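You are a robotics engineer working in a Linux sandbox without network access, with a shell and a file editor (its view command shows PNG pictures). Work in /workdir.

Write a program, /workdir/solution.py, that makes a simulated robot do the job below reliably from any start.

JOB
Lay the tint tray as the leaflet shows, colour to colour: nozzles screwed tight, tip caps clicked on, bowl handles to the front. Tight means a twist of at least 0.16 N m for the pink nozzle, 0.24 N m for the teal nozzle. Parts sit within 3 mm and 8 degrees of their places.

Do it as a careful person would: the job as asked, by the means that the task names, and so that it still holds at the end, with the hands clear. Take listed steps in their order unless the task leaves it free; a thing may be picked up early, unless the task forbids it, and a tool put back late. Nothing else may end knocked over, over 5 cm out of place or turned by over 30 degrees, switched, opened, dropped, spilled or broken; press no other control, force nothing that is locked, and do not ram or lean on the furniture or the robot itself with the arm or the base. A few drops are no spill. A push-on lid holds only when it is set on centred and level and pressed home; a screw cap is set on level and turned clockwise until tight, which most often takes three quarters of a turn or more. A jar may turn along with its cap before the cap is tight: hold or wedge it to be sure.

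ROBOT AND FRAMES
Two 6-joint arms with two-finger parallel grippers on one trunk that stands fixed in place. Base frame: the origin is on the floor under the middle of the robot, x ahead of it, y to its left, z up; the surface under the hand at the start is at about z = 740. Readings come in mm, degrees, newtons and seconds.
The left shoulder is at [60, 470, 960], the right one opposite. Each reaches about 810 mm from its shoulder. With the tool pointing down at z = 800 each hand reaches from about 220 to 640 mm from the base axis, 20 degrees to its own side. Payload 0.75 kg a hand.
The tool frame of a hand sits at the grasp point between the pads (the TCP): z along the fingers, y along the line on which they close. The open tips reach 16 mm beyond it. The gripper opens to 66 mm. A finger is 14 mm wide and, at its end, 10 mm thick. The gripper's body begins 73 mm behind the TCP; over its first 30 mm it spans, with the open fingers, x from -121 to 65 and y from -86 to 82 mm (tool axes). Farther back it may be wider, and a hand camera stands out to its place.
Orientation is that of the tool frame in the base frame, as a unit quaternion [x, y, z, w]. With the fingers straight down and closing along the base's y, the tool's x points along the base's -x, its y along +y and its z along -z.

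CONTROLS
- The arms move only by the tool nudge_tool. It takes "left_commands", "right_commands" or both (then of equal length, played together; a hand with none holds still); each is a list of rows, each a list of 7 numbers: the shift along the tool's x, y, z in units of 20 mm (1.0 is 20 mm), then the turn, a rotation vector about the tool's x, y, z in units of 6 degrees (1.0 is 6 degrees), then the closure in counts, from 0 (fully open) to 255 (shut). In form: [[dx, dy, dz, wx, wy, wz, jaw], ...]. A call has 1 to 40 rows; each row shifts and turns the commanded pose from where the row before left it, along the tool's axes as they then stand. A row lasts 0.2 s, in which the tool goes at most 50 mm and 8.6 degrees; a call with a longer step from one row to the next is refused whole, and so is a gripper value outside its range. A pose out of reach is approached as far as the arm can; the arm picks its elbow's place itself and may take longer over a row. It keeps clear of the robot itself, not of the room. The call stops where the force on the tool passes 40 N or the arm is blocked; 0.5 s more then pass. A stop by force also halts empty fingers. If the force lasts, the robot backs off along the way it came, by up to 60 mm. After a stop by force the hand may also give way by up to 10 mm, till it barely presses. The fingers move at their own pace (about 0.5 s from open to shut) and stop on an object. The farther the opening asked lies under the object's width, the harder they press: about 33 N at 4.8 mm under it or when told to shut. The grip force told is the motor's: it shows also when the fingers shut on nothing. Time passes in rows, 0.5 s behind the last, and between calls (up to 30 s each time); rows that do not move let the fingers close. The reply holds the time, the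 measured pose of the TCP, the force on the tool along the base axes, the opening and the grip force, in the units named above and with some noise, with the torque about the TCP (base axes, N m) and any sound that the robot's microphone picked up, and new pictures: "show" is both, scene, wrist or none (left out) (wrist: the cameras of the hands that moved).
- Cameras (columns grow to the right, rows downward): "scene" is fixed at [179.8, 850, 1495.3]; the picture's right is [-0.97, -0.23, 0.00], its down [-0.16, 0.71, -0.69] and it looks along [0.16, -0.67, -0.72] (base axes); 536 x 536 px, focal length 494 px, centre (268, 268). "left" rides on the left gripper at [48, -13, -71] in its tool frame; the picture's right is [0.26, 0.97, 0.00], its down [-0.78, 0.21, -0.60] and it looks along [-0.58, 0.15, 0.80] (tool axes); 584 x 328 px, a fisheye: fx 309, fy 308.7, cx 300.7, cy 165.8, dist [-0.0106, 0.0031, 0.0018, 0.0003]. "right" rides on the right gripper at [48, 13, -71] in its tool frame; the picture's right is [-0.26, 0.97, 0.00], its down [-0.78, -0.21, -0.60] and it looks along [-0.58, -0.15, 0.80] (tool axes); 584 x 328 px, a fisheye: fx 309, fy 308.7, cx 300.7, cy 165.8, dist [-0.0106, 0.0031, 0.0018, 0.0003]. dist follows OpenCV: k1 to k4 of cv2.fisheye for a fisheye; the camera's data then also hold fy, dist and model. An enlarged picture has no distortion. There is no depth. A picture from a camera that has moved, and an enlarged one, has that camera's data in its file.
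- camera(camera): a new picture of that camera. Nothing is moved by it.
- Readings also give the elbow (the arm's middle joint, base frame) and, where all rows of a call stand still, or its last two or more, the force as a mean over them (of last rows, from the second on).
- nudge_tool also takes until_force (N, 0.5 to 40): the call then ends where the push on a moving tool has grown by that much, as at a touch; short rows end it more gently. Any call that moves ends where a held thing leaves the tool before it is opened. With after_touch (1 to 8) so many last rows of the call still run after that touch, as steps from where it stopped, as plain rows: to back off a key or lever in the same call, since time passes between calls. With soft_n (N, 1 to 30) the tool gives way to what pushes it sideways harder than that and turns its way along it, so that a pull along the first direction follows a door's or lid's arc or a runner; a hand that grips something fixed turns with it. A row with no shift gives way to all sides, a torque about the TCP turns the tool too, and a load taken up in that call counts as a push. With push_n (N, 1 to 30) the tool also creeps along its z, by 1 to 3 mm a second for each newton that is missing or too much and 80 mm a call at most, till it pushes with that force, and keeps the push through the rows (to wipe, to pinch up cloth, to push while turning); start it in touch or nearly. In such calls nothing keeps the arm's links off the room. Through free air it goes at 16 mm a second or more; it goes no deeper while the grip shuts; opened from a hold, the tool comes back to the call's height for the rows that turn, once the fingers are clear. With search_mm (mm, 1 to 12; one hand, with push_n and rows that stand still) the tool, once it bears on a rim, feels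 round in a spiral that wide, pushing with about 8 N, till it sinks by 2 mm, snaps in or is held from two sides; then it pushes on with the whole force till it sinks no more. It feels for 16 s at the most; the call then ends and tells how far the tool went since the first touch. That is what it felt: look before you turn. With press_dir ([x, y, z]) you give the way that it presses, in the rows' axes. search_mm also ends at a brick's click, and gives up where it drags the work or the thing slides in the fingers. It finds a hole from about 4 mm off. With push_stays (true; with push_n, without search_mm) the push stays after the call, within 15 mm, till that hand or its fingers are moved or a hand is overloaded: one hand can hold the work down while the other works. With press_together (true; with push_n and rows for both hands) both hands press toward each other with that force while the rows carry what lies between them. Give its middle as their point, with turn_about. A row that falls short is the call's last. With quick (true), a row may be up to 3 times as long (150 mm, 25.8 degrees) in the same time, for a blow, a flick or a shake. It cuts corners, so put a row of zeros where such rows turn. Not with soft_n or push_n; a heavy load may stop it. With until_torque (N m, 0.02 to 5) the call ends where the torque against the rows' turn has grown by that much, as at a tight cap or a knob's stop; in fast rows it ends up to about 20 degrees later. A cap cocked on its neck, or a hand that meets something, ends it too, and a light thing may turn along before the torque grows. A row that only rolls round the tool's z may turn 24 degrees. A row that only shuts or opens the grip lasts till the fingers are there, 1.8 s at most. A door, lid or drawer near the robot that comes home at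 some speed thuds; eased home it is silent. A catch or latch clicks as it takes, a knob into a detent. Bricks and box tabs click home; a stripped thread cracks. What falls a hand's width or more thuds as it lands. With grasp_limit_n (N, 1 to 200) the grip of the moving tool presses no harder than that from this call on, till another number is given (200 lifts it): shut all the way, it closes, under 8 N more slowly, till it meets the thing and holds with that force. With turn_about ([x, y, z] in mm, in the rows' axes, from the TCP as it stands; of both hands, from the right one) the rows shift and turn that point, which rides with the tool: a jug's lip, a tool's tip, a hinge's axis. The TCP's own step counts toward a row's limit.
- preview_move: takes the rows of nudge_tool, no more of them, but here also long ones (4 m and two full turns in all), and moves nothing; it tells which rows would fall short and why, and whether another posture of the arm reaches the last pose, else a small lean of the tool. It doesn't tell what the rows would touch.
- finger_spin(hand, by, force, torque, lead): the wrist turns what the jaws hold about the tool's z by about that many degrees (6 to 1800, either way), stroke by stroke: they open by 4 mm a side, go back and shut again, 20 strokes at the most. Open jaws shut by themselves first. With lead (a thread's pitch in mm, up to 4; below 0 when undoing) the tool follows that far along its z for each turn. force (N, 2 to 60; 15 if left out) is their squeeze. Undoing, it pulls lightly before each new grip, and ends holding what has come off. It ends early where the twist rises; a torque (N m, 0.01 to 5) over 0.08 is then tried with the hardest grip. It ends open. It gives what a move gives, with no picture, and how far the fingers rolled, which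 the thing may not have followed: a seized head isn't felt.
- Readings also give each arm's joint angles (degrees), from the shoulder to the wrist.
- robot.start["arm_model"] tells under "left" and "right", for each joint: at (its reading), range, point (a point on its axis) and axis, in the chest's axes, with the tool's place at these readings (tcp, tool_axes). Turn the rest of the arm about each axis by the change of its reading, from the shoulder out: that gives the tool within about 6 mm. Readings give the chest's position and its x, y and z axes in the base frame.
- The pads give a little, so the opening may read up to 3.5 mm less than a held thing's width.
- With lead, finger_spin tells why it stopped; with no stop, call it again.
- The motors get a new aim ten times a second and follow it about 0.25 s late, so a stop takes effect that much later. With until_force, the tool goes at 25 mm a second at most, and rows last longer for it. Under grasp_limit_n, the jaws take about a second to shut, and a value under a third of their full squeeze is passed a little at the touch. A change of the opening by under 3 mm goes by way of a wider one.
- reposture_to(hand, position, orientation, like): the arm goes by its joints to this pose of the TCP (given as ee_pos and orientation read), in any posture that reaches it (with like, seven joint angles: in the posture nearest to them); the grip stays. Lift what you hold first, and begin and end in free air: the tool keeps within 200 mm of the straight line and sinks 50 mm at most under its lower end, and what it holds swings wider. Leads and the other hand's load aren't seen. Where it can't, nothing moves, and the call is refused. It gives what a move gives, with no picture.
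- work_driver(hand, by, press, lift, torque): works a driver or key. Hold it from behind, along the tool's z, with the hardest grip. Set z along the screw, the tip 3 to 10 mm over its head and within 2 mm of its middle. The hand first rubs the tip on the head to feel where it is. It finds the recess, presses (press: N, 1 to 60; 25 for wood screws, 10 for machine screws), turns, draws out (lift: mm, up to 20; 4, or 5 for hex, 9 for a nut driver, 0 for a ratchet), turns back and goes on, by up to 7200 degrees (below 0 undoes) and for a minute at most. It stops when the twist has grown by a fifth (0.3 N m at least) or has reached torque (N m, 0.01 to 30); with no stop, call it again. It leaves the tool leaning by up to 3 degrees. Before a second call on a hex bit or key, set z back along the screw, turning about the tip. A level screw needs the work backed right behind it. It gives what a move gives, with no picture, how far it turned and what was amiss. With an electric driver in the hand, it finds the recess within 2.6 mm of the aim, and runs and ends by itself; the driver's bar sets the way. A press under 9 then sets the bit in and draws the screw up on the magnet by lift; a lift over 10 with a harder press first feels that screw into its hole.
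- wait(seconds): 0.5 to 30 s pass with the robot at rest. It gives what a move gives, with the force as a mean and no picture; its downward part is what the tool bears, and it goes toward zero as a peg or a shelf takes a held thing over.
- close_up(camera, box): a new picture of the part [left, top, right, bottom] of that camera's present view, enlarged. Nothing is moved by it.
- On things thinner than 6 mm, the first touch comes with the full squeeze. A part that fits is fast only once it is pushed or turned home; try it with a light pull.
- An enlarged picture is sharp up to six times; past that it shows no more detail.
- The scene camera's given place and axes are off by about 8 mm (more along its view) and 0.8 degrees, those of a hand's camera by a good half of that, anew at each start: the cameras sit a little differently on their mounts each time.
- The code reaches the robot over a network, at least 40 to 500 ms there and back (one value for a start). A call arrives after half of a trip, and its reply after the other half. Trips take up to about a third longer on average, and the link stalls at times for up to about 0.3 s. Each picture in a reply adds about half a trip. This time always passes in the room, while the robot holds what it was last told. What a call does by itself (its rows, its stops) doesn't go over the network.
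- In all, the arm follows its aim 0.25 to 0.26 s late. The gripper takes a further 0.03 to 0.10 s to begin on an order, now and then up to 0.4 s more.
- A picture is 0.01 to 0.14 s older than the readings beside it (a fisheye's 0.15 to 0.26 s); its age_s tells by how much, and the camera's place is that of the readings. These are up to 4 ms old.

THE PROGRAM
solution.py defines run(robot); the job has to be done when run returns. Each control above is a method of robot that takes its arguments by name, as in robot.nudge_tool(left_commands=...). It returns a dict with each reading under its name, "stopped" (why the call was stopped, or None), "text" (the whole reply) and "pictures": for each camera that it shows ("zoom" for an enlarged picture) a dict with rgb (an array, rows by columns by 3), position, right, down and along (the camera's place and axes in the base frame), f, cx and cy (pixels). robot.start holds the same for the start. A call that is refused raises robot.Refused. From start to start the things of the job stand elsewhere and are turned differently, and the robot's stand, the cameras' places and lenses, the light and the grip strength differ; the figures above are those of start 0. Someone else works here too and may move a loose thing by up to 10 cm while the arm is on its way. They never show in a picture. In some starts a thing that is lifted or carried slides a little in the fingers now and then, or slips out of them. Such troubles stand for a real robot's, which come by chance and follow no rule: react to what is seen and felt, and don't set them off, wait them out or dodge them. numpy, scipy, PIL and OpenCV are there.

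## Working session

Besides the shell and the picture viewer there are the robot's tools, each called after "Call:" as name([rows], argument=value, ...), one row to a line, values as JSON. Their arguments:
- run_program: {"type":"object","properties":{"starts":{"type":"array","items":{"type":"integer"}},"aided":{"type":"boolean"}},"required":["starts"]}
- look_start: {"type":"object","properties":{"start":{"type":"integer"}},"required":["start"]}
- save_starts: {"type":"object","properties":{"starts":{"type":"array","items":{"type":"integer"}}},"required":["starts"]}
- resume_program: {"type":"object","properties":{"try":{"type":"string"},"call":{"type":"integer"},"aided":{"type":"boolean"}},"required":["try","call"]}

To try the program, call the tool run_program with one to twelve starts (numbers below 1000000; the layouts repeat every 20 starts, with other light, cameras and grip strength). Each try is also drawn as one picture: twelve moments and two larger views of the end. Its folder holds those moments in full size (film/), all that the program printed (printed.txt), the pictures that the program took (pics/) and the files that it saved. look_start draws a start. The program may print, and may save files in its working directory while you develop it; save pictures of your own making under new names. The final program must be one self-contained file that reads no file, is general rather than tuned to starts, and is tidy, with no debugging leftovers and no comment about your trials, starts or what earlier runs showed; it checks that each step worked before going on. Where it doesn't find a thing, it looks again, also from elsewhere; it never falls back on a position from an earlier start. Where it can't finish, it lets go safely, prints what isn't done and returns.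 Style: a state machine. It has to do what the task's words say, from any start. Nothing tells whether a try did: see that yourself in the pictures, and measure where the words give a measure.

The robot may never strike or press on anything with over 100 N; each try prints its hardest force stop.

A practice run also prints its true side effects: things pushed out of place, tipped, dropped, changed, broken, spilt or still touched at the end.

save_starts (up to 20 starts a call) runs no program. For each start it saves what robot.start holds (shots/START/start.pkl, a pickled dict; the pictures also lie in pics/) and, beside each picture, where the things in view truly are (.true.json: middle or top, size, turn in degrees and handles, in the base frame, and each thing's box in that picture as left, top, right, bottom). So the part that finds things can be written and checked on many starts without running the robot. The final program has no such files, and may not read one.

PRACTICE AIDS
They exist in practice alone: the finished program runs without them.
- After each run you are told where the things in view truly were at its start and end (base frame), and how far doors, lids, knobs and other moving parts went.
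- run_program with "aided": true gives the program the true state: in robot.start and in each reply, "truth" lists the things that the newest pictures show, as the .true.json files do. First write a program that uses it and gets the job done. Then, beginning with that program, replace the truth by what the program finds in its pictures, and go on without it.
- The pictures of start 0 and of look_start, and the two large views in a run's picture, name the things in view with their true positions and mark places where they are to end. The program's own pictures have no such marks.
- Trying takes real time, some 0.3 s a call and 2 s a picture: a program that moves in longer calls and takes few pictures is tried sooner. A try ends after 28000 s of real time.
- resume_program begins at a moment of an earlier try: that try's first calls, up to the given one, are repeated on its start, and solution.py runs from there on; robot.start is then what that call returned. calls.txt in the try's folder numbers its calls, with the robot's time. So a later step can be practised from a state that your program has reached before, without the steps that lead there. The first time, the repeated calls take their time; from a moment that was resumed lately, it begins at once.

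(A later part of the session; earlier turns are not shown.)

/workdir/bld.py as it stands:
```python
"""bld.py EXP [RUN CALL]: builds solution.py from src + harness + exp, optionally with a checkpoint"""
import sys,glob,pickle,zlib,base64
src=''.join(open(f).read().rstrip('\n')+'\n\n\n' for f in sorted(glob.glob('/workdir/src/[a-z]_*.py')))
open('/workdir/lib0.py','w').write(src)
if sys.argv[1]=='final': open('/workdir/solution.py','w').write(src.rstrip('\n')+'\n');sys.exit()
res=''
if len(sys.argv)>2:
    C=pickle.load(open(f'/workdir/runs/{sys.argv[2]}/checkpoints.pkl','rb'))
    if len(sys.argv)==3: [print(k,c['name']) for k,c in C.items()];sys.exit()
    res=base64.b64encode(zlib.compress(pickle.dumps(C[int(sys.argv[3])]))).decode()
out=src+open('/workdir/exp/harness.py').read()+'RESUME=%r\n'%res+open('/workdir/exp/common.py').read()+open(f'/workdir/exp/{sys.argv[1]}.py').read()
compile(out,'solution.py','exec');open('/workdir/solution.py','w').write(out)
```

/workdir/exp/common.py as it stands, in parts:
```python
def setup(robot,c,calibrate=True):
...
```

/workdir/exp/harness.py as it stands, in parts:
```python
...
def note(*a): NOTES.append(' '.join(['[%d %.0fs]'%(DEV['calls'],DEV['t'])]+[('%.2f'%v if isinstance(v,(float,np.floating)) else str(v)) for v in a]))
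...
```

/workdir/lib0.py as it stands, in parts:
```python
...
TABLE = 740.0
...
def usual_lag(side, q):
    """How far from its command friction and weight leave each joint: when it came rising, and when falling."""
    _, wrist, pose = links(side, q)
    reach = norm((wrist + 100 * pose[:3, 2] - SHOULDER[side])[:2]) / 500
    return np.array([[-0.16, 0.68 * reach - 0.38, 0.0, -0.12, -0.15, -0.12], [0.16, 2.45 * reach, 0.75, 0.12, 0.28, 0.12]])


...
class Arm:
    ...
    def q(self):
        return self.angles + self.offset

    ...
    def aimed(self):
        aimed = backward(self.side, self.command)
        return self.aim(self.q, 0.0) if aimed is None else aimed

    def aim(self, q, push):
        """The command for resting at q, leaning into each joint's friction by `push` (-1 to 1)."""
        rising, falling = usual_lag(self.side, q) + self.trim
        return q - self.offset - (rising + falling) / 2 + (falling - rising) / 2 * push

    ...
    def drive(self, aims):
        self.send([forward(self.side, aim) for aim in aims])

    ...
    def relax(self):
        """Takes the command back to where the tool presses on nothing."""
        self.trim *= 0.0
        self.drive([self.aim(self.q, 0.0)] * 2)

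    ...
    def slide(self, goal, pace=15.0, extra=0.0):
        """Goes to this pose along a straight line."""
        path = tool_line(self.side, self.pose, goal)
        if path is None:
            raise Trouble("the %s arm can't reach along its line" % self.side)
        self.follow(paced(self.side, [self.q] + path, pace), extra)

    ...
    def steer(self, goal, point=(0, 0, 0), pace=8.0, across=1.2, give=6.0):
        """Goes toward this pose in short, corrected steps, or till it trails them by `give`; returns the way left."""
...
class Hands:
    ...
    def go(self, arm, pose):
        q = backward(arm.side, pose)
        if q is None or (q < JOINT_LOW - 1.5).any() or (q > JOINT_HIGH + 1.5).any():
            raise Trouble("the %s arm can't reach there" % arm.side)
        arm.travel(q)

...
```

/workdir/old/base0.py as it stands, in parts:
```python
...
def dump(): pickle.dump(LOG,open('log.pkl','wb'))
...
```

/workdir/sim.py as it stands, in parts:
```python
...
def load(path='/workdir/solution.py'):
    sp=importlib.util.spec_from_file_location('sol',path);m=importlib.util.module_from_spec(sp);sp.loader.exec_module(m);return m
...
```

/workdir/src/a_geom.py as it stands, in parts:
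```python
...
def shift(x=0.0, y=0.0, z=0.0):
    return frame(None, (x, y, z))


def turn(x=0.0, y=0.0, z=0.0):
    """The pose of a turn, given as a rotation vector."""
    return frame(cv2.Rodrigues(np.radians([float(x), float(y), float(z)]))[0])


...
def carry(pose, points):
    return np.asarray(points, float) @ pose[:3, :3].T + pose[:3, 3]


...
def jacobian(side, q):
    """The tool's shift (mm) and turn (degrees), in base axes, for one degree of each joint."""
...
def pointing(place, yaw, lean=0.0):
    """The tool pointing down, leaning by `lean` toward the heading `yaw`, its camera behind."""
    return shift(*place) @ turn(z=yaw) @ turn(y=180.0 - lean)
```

```bash
cd /workdir; python - <<'E'
import sys,pickle;from lib0 import *;from plot import plot
np.set_printoptions(precision=2,suppress=True,linewidth=220,floatmode='fixed',sign=' ')
L=pickle.load(open(f'runs/022_start2/log.pkl','rb'));C={e['n']:e for e in L if e['tag']=='call'}
for e in L:
    if e['tag']=='send' and e['n'] in(269,270,271,275,279,283,285):
        r=C[e['n']]['reply'];s=e['side'];J=jacobian(s,e['angles']);J[:3]*=180/np.pi/1000
        tau=J.T@np.r_[r[s+'_contact_force'],r[s+'_ft_torque']];print(e['n'],e['angles'].round(),'lag',e['angles']-e['aimed'],'tau',tau,r[s+'_contact_force'],r[s+'_ft_torque'],'JtF',J.T@[0,0,20,0,0,0])
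E
ls pics | tr '\n' ' ' | cut -c1-900; ls runs | tr '\n' ' '
```

```text
269 [ 52.00  61.00  31.00 -22.00  68.00  51.00] lag [-0.10  0.58  0.58  0.15 -0.08  0.01] tau [ 1.70  2.60  5.49  0.06  5.48 -0.06] [-18.7, -24.6, 0.2] [0.28, -0.08, -0.13] JtF [  0.00 -13.18  -7.34  -1.40  -1.23   0.00]
270 [ 52.00  61.00  31.00 -22.00  67.00  51.00] lag [-0.07  0.73  0.45 -0.04 -0.36 -0.27] tau [-0.49 -2.53 -1.50 -0.15 -0.30 -0.06] [1.4, 0.8, 4.0] [-0.22, 0.13, 0.02] JtF [  0.00 -13.20  -7.36  -1.40  -1.24   0.00]
271 [ 54.00  55.00  42.00 -13.00  60.00  41.00] lag [ 1.14 -0.60 -1.56 -2.07  0.28 -0.47] tau [  2.56 -13.20 -10.92  -2.45  -4.75  -0.30] [8.6, 20.6, 17.6] [0.17, 0.94, 0.12] JtF [  0.00 -13.09  -7.48  -0.75  -1.47   0.00]
275 [57.00 50.00 52.00 -4.00 50.00 15.00] lag [ 0.29 -0.75 -0.65 -0.74 -0.42  0.28] tau [  0.39 -11.88  -9.88  -0.50  -3.95  -0.04] [8.5, 14.4, 16.5] [-0.32, 0.43, 0.08] JtF [  0.00 -13.07  -7.70  -0.22  -1.83   0.00]
279 [ 60.00  50.00  52.00   9.00  50.00 -16.00] lag [-0.05 -3.03 -0.29  0.30 -0.65  0.32] tau [ -0.71 -12.46  -3.74   0.37   1.59  -0.03] [-9.1, -16.6, 22.2] [-0.18, 0.23, -0.01] JtF [  0.00 -13.10  -7.72   0.48  -1.82   0.00]
283 [ 63.00  55.00  44.00  18.00  59.00 -42.00] lag [-0.43 -3.27 -0.19  0.44 -0.65  0.90] tau [ -1.92 -13.12  -4.41   1.27   1.88   0.06] [-7.0, -17.2, 22.9] [-0.04, 0.08, 0.07] JtF [  0.00 -13.05  -7.48   1.06  -1.42   0.00]
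285 [ 64.00  59.00  35.00  21.00  67.00 -53.00] lag [-0.51 -3.43  0.02  0.98 -0.78  0.57] tau [ -3.11 -12.04  -2.81   1.61   3.81   0.04] [-9.7, -25.3, 22.4] [0.03, 0.11, 0.08] JtF [  0.00 -13.06  -7.30   1.30  -1.19   0.00]
a.png b.png id1.png m0.png m1.png m2.png m3.png mont0.png mont1.png 
002_start1 003_start7 004_start0 005_start14 005_start2 005_start3 006_start0 006_start23 007_start2 008_start14 009_start2 009_start3 010_start3 011_start2 011_start3 012_start3 013_start3 014_start0 014_start2 014_start3 015_start11 015_start3 016_start2 017_start2 018_start2 019_start2 020_start0 020_start2 020_start3 020_start7 021_start0 021_start3 022_start2 
```

```bash
cd /workdir; cat > an2.py <<'E'
import sys,pickle;from lib0 import *
np.set_printoptions(precision=2,suppress=True,linewidth=220,floatmode='fixed',sign=' ')
L=pickle.load(open(f'runs/{sys.argv[1]}/log.pkl','rb'));C={e['n']:e for e in L if e['tag']=='call'}
S=[e for e in L if e['tag']=='send'];D=[]
for b,e in zip(S,S[1:]):
    if e['by']!='follow' or e['gap']>33: continue
    r=C[e['n']]['reply'];s=e['side'];J=jacobian(s,e['angles']);J[:3]*=180/np.pi/1000
    d=e['angles']-b['angles'];U=usual_lag(s,e['angles']);edge=np.where(d>0,U[0],U[1]);sig=np.where(abs(d)>0.5,0,(U[1]-U[0])/2);edge=np.where(abs(d)>0.5,edge,U.mean(0))
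    D.append((J,e['angles']-e['aimed']-edge,np.hypot(sig,[.1,.35,.4,.17,.3,.17]),np.array(r[s+'_contact_force']),np.array(r[s+'_ft_torque'])))
def res(x,show=0):
    K=np.exp(x);R=[]
    for J,lag,sig,F,M in D:
        A=np.r_[np.degrees(J.T/K[:,None])/sig[:,None],np.diag([1/20,1/20,1/8,1/.25,1/.25,1/.1])];y=np.r_[lag/sig,F/[20,20,8],M/[.25,.25,.1]]
        w=np.linalg.lstsq(A,y,rcond=None)[0];R.append(A@w-y)
        R.append([np.sqrt(max(np.linalg.slogdet(A.T@A)[1]+20,0))]) 
        if show: print(lag,w)
    return np.concatenate(R)
o=least_squares(res,np.log([200,250,250,40,40,20]));print(len(D),np.exp(o.x),np.sqrt(np.diag(np.linalg.inv(o.jac.T@o.jac))))
D=D[-8:];res(o.x,1)
E
python an2.py 022_start2; ls runs/002_start1 runs/002_start1/pics | head -30
```

```text
57 [ 697.55  262.83  857.88  184.57  538.01   23.94] [ 0.11  0.05  0.09  0.08  0.13  0.10]
[ 1.20 -4.06 -0.80 -1.72 -0.11 -0.24] [-12.70  20.89  27.04  -0.00   0.86   0.26]
[ 0.50 -4.12 -0.08 -0.43 -0.75  0.17] [ 1.70 17.44 25.56 -0.42  0.18  0.12]
[ 0.46 -3.84 -0.57 -0.34 -0.24  0.02] [-4.42  7.00 25.86 -0.27  0.37  0.11]
[ 0.25 -4.55 -1.04 -0.20 -0.40  0.50] [-3.55  3.24 27.17 -0.20  0.05  0.14]
[ 0.09 -3.19 -1.63  0.31 -0.25  0.67] [ 2.65  5.80 21.98  0.04 -0.21  0.22]
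[-0.08 -3.05 -2.13  0.43  0.10  0.94] [ 2.02 -0.18 22.39 -0.11 -0.21  0.26]
[-0.30 -3.40 -1.64  0.76 -0.03  0.92] [ 4.28 -4.26 24.88 -0.14 -0.14  0.27]
[-0.36 -3.95 -0.66  1.33 -0.47  0.69] [10.75  1.64 27.49 -0.20 -0.11  0.20]
runs/002_start1:
pics

runs/002_start1/pics:
000_left.json
000_left.png
000_right.json
000_right.png
000_scene.json
000_scene.png
```

```bash
cd /workdir; python bld.py x3 016_start2; cat > exp/x7.py <<'E'
def work(robot,c):
    room,sight,hands=setup(robot,c);arm=room.arms[0];D=[]
    for yaw,lean in((-25,5),(-25,50),(-80,40),(20,35)):
        arm.opening=0;tip=np.array([4,0,16.5]);goal=pointing((440,268,TABLE),yaw,lean)@shift(*-tip)
        try: hands.go(arm,shift(z=25)@goal)
        except Trouble as e: note(e);continue
        arm.steer(shift(z=-15)@goal,tip,pace=4,give=5);base=arm.pose;rest=arm.aim(arm.q,0);note(arm.q,carry(base,tip))
        J=jacobian('left',arm.q);sh=np.array([0,1.,0,0,0,0])
        for dz,dx,dy in[(1.5,0,0),(2.5,0,0),(3.2,0,0),(3.2,4,0),(3.2,8,0),(3.2,0,0),(3.2,-4,0),(3.2,-8,0),(3.2,0,0),(3.2,0,5),(3.2,0,10),(3.2,0,0),(3.2,0,-5),(3.2,0,-10),(3.2,0,0),(2,0,0),(1,0,0),(0,0,0)]:
            r=turn(z=arm.q[0])[:3,:3]@[dx,dy,0];a=rest+np.linalg.solve(J,np.r_[r,0,0,0])+dz*np.array([0,1,.45,0,0,0])
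            arm.drive([(arm.aimed+a)/2,a,a,a]);D.append((arm.angles.copy(),arm.aimed.copy(),arm.force,arm.torque,(yaw,lean,dz,dx,dy),carry(arm.pose,tip)-carry(base,tip)))
        arm.relax();arm.slide(shift(z=30)@goal)
    pickle.dump(D,open('D.pkl','wb'))
E
```

```text
156 nozzle picked
171 nozzle over
```

```bash
cd /workdir; python bld.py x7 014_start2; python bld.py x7 014_start2 137
```

```text
33 calibrated
84 pink bottle placed
137 teal bottle placed
155 nozzle picked
169 nozzle over
180 nozzle on
```

Call:
resume_program(try="014_start2", call=137, aided=true)

```text
start 2: the program ran to its end; ended at 253 s after 18 calls; force stops 1, the hardest at 40 N; side effects: none; picture: runs/023_start2/film.png
truly, at the start (base frame, mm): tint tray middle [353.0, 56.0, 766.0], turned -88.0 degrees; pink colour bowl middle [538.0, 395.0, 766.0], turned -15.0 degrees; pink banded bottle middle [594.0, -240.0, 797.0], turned 135.0 degrees; pink tint tube middle [287.0, -200.0, 750.0], turned 15.0 degrees; pink colour brush middle [543.0, 132.0, 753.0], turned 170.0 degrees; teal colour bowl middle [350.0, 356.0, 766.0], turned 30.0 degrees; teal banded bottle middle [543.0, -64.0, 797.0], turned 90.0 degrees; teal tint tube middle [373.0, -198.0, 750.0], turned 3.0 degrees; teal colour brush middle [590.0, 93.0, 753.0], turned 170.0 degrees; pink nozzle middle [569.0, -128.0, 765.0], turned -122.0 degrees; pink tip cap middle [464.0, -188.0, 749.0], turned 100.0 degrees; teal nozzle middle [503.0, -142.0, 765.0], turned 171.0 degrees; teal tip cap middle [528.0, -192.0, 749.0], turned -59.0 degrees; brush rest middle [567.0, 112.0, 745.0], turned -100.0 degrees
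truly, at the end (base frame, mm): tint tray middle [353.0, 56.0, 766.0], turned -88.0 degrees; pink colour bowl middle [538.0, 395.0, 766.0], turned -15.0 degrees; pink banded bottle middle [414.0, 94.0, 804.0], turned -101.0 degrees; pink tint tube middle [287.0, -200.0, 750.0], turned 15.0 degrees; pink colour brush middle [543.0, 132.0, 753.0], turned 170.0 degrees; teal colour bowl middle [350.0, 356.0, 766.0], turned 30.0 degrees; teal banded bottle middle [416.0, 22.0, 804.0], turned 104.0 degrees; teal tint tube middle [373.0, -198.0, 750.0], turned 3.0 degrees; teal colour brush middle [590.0, 93.0, 753.0], turned 170.0 degrees; pink nozzle middle [569.0, -128.0, 765.0], turned -122.0 degrees; pink tip cap middle [464.0, -188.0, 749.0], turned 100.0 degrees; teal nozzle middle [503.0, -142.0, 765.0], turned 171.0 degrees; teal tip cap middle [528.0, -192.0, 749.0], turned -59.0 degrees; brush rest middle [567.0, 112.0, 745.0], turned -100.0 degrees; purple mask carton middle [430.0, 540.0, 749.0], turned -2.0 degrees; tint tray leaflet middle [778.0, 179.0, 873.0], turned -96.0 degrees
truly, parts that move: pink mailer right front ear turns from 90 (shut) to 0 (open) degrees: -0 at the start, -0 to -0 on the way, -0 at the end; pink mailer right inner wall turns from 90 (shut) to 0 (open) degrees: -0 at the start, -0 to -0 on the way, -0 at the end
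CRASH Trouble('the left arm was stopped: stopped in row 3 (left hand): the force on the tool passed its limit at 40 N (the readings are from after the stop); the commanded pose is now the measured one')
```

```bash
cd /workdir; cut -c1-200 runs/023_start2/notes.txt | head -20; python - <<'E'
import pickle;from lib0 import *
np.set_printoptions(precision=2,suppress=True,linewidth=220,floatmode='fixed',sign=' ')
D=pickle.load(open('runs/023_start2/D.pkl','rb'))
for q,a,F,M,tag,m in D[:36]:
    R=turn(z=-q[0])[:3,:3];print(tag[2:],'lag',q-a-usual_lag('left',q).mean(0),'F',(R@F).round().astype(int),'M',R@M,'tip',(R@m).round(1).tolist())
E
```

```text
[149 245s] [-28.09  33.45 104.68  -0.37  36.63   3.49] [440.54 267.56 738.43]
[154 252s]    text: stopped in row 3 (left hand): the force on the tool passed its limit at 40 N (the readings are from after the stop); the commanded pose is now the measured one
[155 253s] Traceback (most recent call last):
  File "solution.py", line 1543, in harness
    try: work(r,c)
         ~~~~^^^^^
  File "solution.py", line 1588, in work
    arm.drive([(arm.aimed+a)/2,a,a,a]);D.append((arm.angles.copy(),arm.aimed.copy(),arm.force,arm.torque,(yaw,lean,dz,dx,dy),carry(arm.pose,tip)-carry(base,tip)))
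    ~~~~~~~~~^^^^^^^^^^^^^^^^^^^^^^^^^
  File "solution.py", line 1141, in drive
    self.send([forward(self.side, aim) for aim in aims])
    ~~~~~~~~~^^^^^^^^^^^^^^^^^^^^^^^^^^^^^^^^^^^^^^^^^^^
  File "solution.py", line 1521, in send
    try: _send(s,goals,**k)
         ~~~~~^^^^^^^^^^^^^
  File "solution.py", line 1138, in send
    raise Trouble("the %s arm was stopped: %s" % (self.side, stopped))
<run_path>.Trouble: the left arm was stopped: stopped in row 3 (left hand): the force on the tool passed its limit at 40 N (the readings are from after the stop); the commanded pose is now the measure

[155 253s] END cpu 1Traceback (most recent call last):
  File "<stdin>", line 3, in <module>
FileNotFoundError: [Errno 2] No such file or directory: 'runs/023_start2/D.pkl'
```

```bash
cd /workdir; sed -i 's/+dz\*np.array(\[0,1,.45,0,0,0\])/+0.55*dz*np.array([0,1,.45,0,0,0])/; s/r=turn(z=arm.q\[0\])\[:3,:3\]@\[dx,dy,0\]/r=turn(z=arm.q[0])[:3,:3]@[dx*.7,dy*.7,0]/' exp/x7.py; sed -i "s/^        arm.relax();arm.slide/        pickle.dump(D,open('D.pkl','wb'));arm.relax();arm.slide/" exp/x7.py; python bld.py x7 014_start2 137
```

```text
(no output)
```

Call:
resume_program(try="014_start2", call=137, aided=true)

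```text
start 2: the program ran to its end; ended at 293 s after 44 calls; force stops 1, the hardest at 40 N; side effects: none; picture: runs/024_start2/film.png
truly, at the start (base frame, mm): tint tray middle [353.0, 56.0, 766.0], turned -88.0 degrees; pink colour bowl middle [538.0, 395.0, 766.0], turned -15.0 degrees; pink banded bottle middle [594.0, -240.0, 797.0], turned 135.0 degrees; pink tint tube middle [287.0, -200.0, 750.0], turned 15.0 degrees; pink colour brush middle [543.0, 132.0, 753.0], turned 170.0 degrees; teal colour bowl middle [350.0, 356.0, 766.0], turned 30.0 degrees; teal banded bottle middle [543.0, -64.0, 797.0], turned 90.0 degrees; teal tint tube middle [373.0, -198.0, 750.0], turned 3.0 degrees; teal colour brush middle [590.0, 93.0, 753.0], turned 170.0 degrees; pink nozzle middle [569.0, -128.0, 765.0], turned -122.0 degrees; pink tip cap middle [464.0, -188.0, 749.0], turned 100.0 degrees; teal nozzle middle [503.0, -142.0, 765.0], turned 171.0 degrees; teal tip cap middle [528.0, -192.0, 749.0], turned -59.0 degrees; brush rest middle [567.0, 112.0, 745.0], turned -100.0 degrees
truly, at the end (base frame, mm): tint tray middle [353.0, 56.0, 766.0], turned -88.0 degrees; pink colour bowl middle [538.0, 395.0, 766.0], turned -15.0 degrees; pink banded bottle middle [414.0, 94.0, 804.0], turned -101.0 degrees; pink tint tube middle [287.0, -200.0, 750.0], turned 15.0 degrees; pink colour brush middle [543.0, 132.0, 753.0], turned 170.0 degrees; teal colour bowl middle [350.0, 356.0, 766.0], turned 30.0 degrees; teal banded bottle middle [416.0, 22.0, 804.0], turned 104.0 degrees; teal tint tube middle [373.0, -198.0, 750.0], turned 3.0 degrees; teal colour brush middle [590.0, 93.0, 753.0], turned 170.0 degrees; pink nozzle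 middle [569.0, -128.0, 765.0], turned -122.0 degrees; pink tip cap middle [464.0, -188.0, 749.0], turned 100.0 degrees; teal nozzle middle [503.0, -142.0, 765.0], turned 171.0 degrees; teal tip cap middle [528.0, -192.0, 749.0], turned -59.0 degrees; brush rest middle [567.0, 112.0, 745.0], turned -100.0 degrees; purple mask carton middle [430.0, 540.0, 749.0], turned -2.0 degrees; tint tray leaflet middle [778.0, 179.0, 873.0], turned -96.0 degrees
truly, parts that move: pink mailer right front ear turns from 90 (shut) to 0 (open) degrees: -0 at the start, -0 to -0 on the way, -0 at the end; pink mailer right inner wall turns from 90 (shut) to 0 (open) degrees: -0 at the start, -0 to -0 on the way, -0 at the end
CRASH Trouble('the left arm was stopped: stopped in row 2 (left hand): the force on the tool passed its limit at 40 N (the readings are from after the stop); the commanded pose is now the measured one')
```

```bash
cd /workdir; cut -c1-200 runs/024_start2/notes.txt | head -8; python - <<'E'
import pickle;from lib0 import *
np.set_printoptions(precision=2,suppress=True,linewidth=220,floatmode='fixed',sign=' ')
D=pickle.load(open('runs/024_start2/D.pkl','rb'))
for q,a,F,M,tag,m in D[18:36]:
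    R=turn(z=-q[0])[:3,:3];print(tag[2:],'lag',q-a-usual_lag('left',q).mean(0),'F',(R@F).round().astype(int),'M',R@M,'tip',(R@m).round(1).tolist())
Y=[];X=[]
for q,a,F,M,tag,m in D:
    J=jacobian('left',q);J[:3]*=180/np.pi/1000;Y.append(J.T@np.r_[F,M]);X.append(q-a-usual_lag('left',q).mean(0))
X=np.array(X);Y=np.array(Y)
for j in range(6):
    c=np.polyfit(Y[:,j],X[:,j],1);d=np.polyfit(X[:,j],Y[:,j],1);print(j,'K',round(np.degrees(1/c[0]),1),round(np.degrees(d[0]),1),'zero',c[1].round(2),'res',(X[:,j]-np.polyval(c,Y[:,j])).std().round(2),'tau std',Y[:,j].std().round(2))
E
```

```text
[150 246s] [-28.22  33.41 104.76  -0.49  36.61   3.64] [439.94 267.15 738.43]
[170 275s] the left arm can't reach there
[180 292s]    text: stopped in row 2 (left hand): the force on the tool passed its limit at 40 N (the readings are from after the stop); the commanded pose is now the measured one
[181 293s] Traceback (most recent call last):
  File "solution.py", line 1543, in harness
    try: work(r,c)
         ~~~~^^^^^
  File "solution.py", line 1584, in work
0 K 167.9 152.0 zero -0.01 res 0.1 tau std 0.88
1 K 439.4 160.8 zero -1.14 res 0.45 tau std 2.62
2 K 567.3 457.0 zero -0.19 res 0.18 tau std 3.64
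3 K 125.0 76.0 zero 0.02 res 0.09 tau std 0.24
4 K -2058.1 -33.2 zero -0.15 res 0.33 tau std 1.51
5 K -99.4 -0.4 zero 0.04 res 0.28 tau std 0.03
```

```bash
cd /workdir; python - <<'E'
import pickle;from lib0 import *
np.set_printoptions(precision=2,suppress=True,linewidth=220,floatmode='fixed',sign=' ')
D=pickle.load(open('runs/024_start2/D.pkl','rb'))
for q,a,F,M,tag,m in D:
    R=turn(z=-q[0])[:3,:3];print(tag[2:],'lag',q-a-usual_lag('left',q).mean(0),'F',(R@F).round().astype(int),'M',R@M,'tip',(R@m).round(1).tolist())
L=pickle.load(open(f'runs/024_start2/log.pkl','rb'));C={e['n']:e for e in L if e['tag']=='call'}
for e in L:
    if e['tag']=='send' and e['n']>=175: print(e['n'],e['angles'].round(),e['angles']-e['aimed']-usual_lag('left',e['angles']).mean(0),carry(e['pose'],[4,0,16.5]).round(1),C[e['n']]['reply']['left_contact_force'])
E
```

```text
(1.5, 0, 0) lag [-0.10 -1.13 -0.30 -0.03  0.14  0.11] F [  3   0  12] M [-0.08  0.44  0.02] tip [-0.3, -0.1, 0.2]
(2.5, 0, 0) lag [-0.10 -1.71 -0.53 -0.02  0.15  0.11] F [-7 -1 11] M [ 0.05 -0.35 -0.06] tip [-0.4, -0.2, 0.3]
(3.2, 0, 0) lag [-0.10 -2.08 -0.69 -0.03  0.09  0.12] F [  8   0  18] M [ 0.01  0.59 -0.01] tip [-0.3, -0.1, 0.2]
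(3.2, 4, 0) lag [-0.09 -2.43  0.03 -0.03 -0.29  0.11] F [-11  -1  19] M [ 0.03 -0.27 -0.06] tip [-0.2, -0.1, 0.2]
(3.2, 8, 0) lag [-0.09 -2.51  0.19 -0.02  0.21  0.11] F [-21   0  22] M [ 0.04 -0.23 -0.06] tip [-0.2, -0.1, 0.1]
(3.2, 0, 0) lag [-0.09 -1.96 -0.97 -0.01  0.54  0.10] F [  7   0  18] M [ 0.03  0.63 -0.07] tip [-0.2, -0.1, 0.2]
(3.2, -4, 0) lag [-0.08 -1.85 -1.15  0.02  0.05  0.09] F [12 -1 18] M [ 0.02  0.55 -0.03] tip [-0.2, -0.1, 0.2]
(3.2, -8, 0) lag [-0.08 -1.73 -1.40 -0.02 -0.29  0.07] F [ 17   0  13] M [ 0.04  0.42 -0.04] tip [-0.4, -0.1, 0.3]
(3.2, 0, 0) lag [-0.08 -2.31 -0.20  0.05 -0.63  0.08] F [-11   1  14] M [-0.01 -0.41 -0.02] tip [-0.4, -0.2, 0.3]
(3.2, 0, 5) lag [-0.50 -2.27 -0.29  0.14 -0.52  0.49] F [-9 -3 16] M [ 0.01 -0.36 -0.04] tip [-0.3, -0.1, 0.3]
(3.2, 0, 10) lag [-0.88 -2.27 -0.27  0.40 -0.54  0.46] F [-6 -6 16] M [ 0.02 -0.38 -0.02] tip [-0.3, -0.1, 0.2]
(3.2, 0, 0) lag [ 0.02 -2.25 -0.31  0.37 -0.49 -0.41] F [-4 -1 17] M [-0.07 -0.29  0.01] tip [-0.3, -0.1, 0.2]
(3.2, 0, -5) lag [ 0.41 -2.25 -0.33  0.07 -0.45 -0.56] F [-2  2 19] M [-0.06  0.06 -0.06] tip [-0.3, -0.1, 0.3]
(3.2, 0, -10) lag [ 0.77 -2.26 -0.33 -0.24 -0.49 -0.58] F [-4  5 18] M [ 0.00 -0.13 -0.03] tip [-0.2, -0.1, 0.3]
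(3.2, 0, 0) lag [-0.10 -2.26 -0.33 -0.07 -0.45  0.25] F [-7 -1 16] M [ 0.04 -0.33 -0.04] tip [-0.3, -0.1, 0.3]
(2, 0, 0) lag [-0.10 -1.53 -0.21 -0.00 -0.11  0.16] F [-11  -1   8] M [ 0.08 -0.50 -0.07] tip [-0.4, -0.2, 0.4]
(1, 0, 0) lag [-0.08 -0.93 -0.09  0.04  0.05  0.14] F [ 0  0  7] M [-0.05  0.45  0.00] tip [-0.4, -0.2, 0.4]
(0, 0, 0) lag [-0.09 -0.36  0.12 -0.01  0.10  0.17] F [-5 -1  2] M [-0.06  0.23  0.02] tip [-0.3, -0.1, 0.4]
175 [ -11.00   33.00  116.00   73.00   40.00 -130.00] [-0.14 -0.77  0.04 -0.53  0.13  0.32] [ 441.30  268.70  750.30] [-6.6, 1.5, 4.7]
176 [ -11.00   34.00  116.00   74.00   39.00 -131.00] [ 0.15 -0.97 -0.38 -0.20  0.05 -0.02] [ 441.70  268.40  748.10] [0.1, 1.8, 5.0]
177 [ -11.00   34.00  116.00   74.00   39.00 -131.00] [-0.01 -0.99  0.32 -0.37 -0.17  0.14] [ 440.90  268.00  743.90] [-9.5, 3.2, 7.7]
178 [ -11.00   35.00  116.00   75.00   39.00 -132.00] [-0.11 -0.93  0.39 -0.11 -0.09 -0.14] [ 440.30  268.10  740.40] [-15.2, 3.7, 11.3]
179 [ -11.00   35.00  116.00   75.00   39.00 -132.00] [-0.02 -1.51  0.50 -0.48  0.34  0.14] [ 440.60  268.20  740.20] [-21.6, 7.7, 18.7]
181 [ -11.00   35.00  116.00   75.00   39.00 -132.00] [-0.01 -0.11 -0.06 -0.32  0.06  0.28] [ 443.00  268.40  740.60] [-6.7, 0.7, 1.4]
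```

```bash
cd /workdir; ls; wc -l src/*.py exp/*.py; cat bld.py
```

```text
an1.py
an2.py
bld.py
dbg.py
dev.py
exp
f1.py
f2.py
f3.py
f4.py
f5.py
fit0.py
js.py
lay.py
lg.py
lib0.py
mk.sh
mont.py
obs1.pkl
old
ov.py
p1.py
pics
plot.py
r1.py
runs
shots
sim.py
solution.py
src
start0
tab.py
  160 src/a_geom.py
  268 src/b_view.py
  134 src/c_shapes.py
   87 src/d_parts.py
  130 src/e_room.py
  122 src/f_plan.py
  338 src/g_arm.py
  128 src/h_sight.py
   98 src/i_skills.py
   30 exp/common.py
   18 exp/e1.py
   31 exp/e2.py
   12 exp/e3.py
   39 exp/e4.py
   72 exp/e5.py
   28 exp/e6.py
   29 exp/e7.py
   77 exp/harness.py
   11 exp/x1.py
   19 exp/x2.py
   38 exp/x3.py
   16 exp/x4.py
   18 exp/x5.py
   25 exp/x6.py
   13 exp/x7.py
 1941 total
"""bld.py EXP [RUN CALL]: builds solution.py from src + harness + exp, optionally with a checkpoint"""
import sys,glob,pickle,zlib,base64
src=''.join(open(f).read().rstrip('\n')+'\n\n\n' for f in sorted(glob.glob('/workdir/src/[a-z]_*.py')))
open('/workdir/lib0.py','w').write(src)
if sys.argv[1]=='final': open('/workdir/solution.py','w').write(src.rstrip('\n')+'\n');sys.exit()
res=''
if len(sys.argv)>2:
    C=pickle.load(open(f'/workdir/runs/{sys.argv[2]}/checkpoints.pkl','rb'))
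    if len(sys.argv)==3: [print(k,c['name']) for k,c in C.items()];sys.exit()
    res=base64.b64encode(zlib.compress(pickle.dumps(C[int(sys.argv[3])]))).decode()
out=src+open('/workdir/exp/harness.py').read()+'RESUME=%r\n'%res+open('/workdir/exp/common.py').read()+open(f'/workdir/exp/{sys.argv[1]}.py').read()
compile(out,'solution.py','exec');open('/workdir/solution.py','w').write(out)
```

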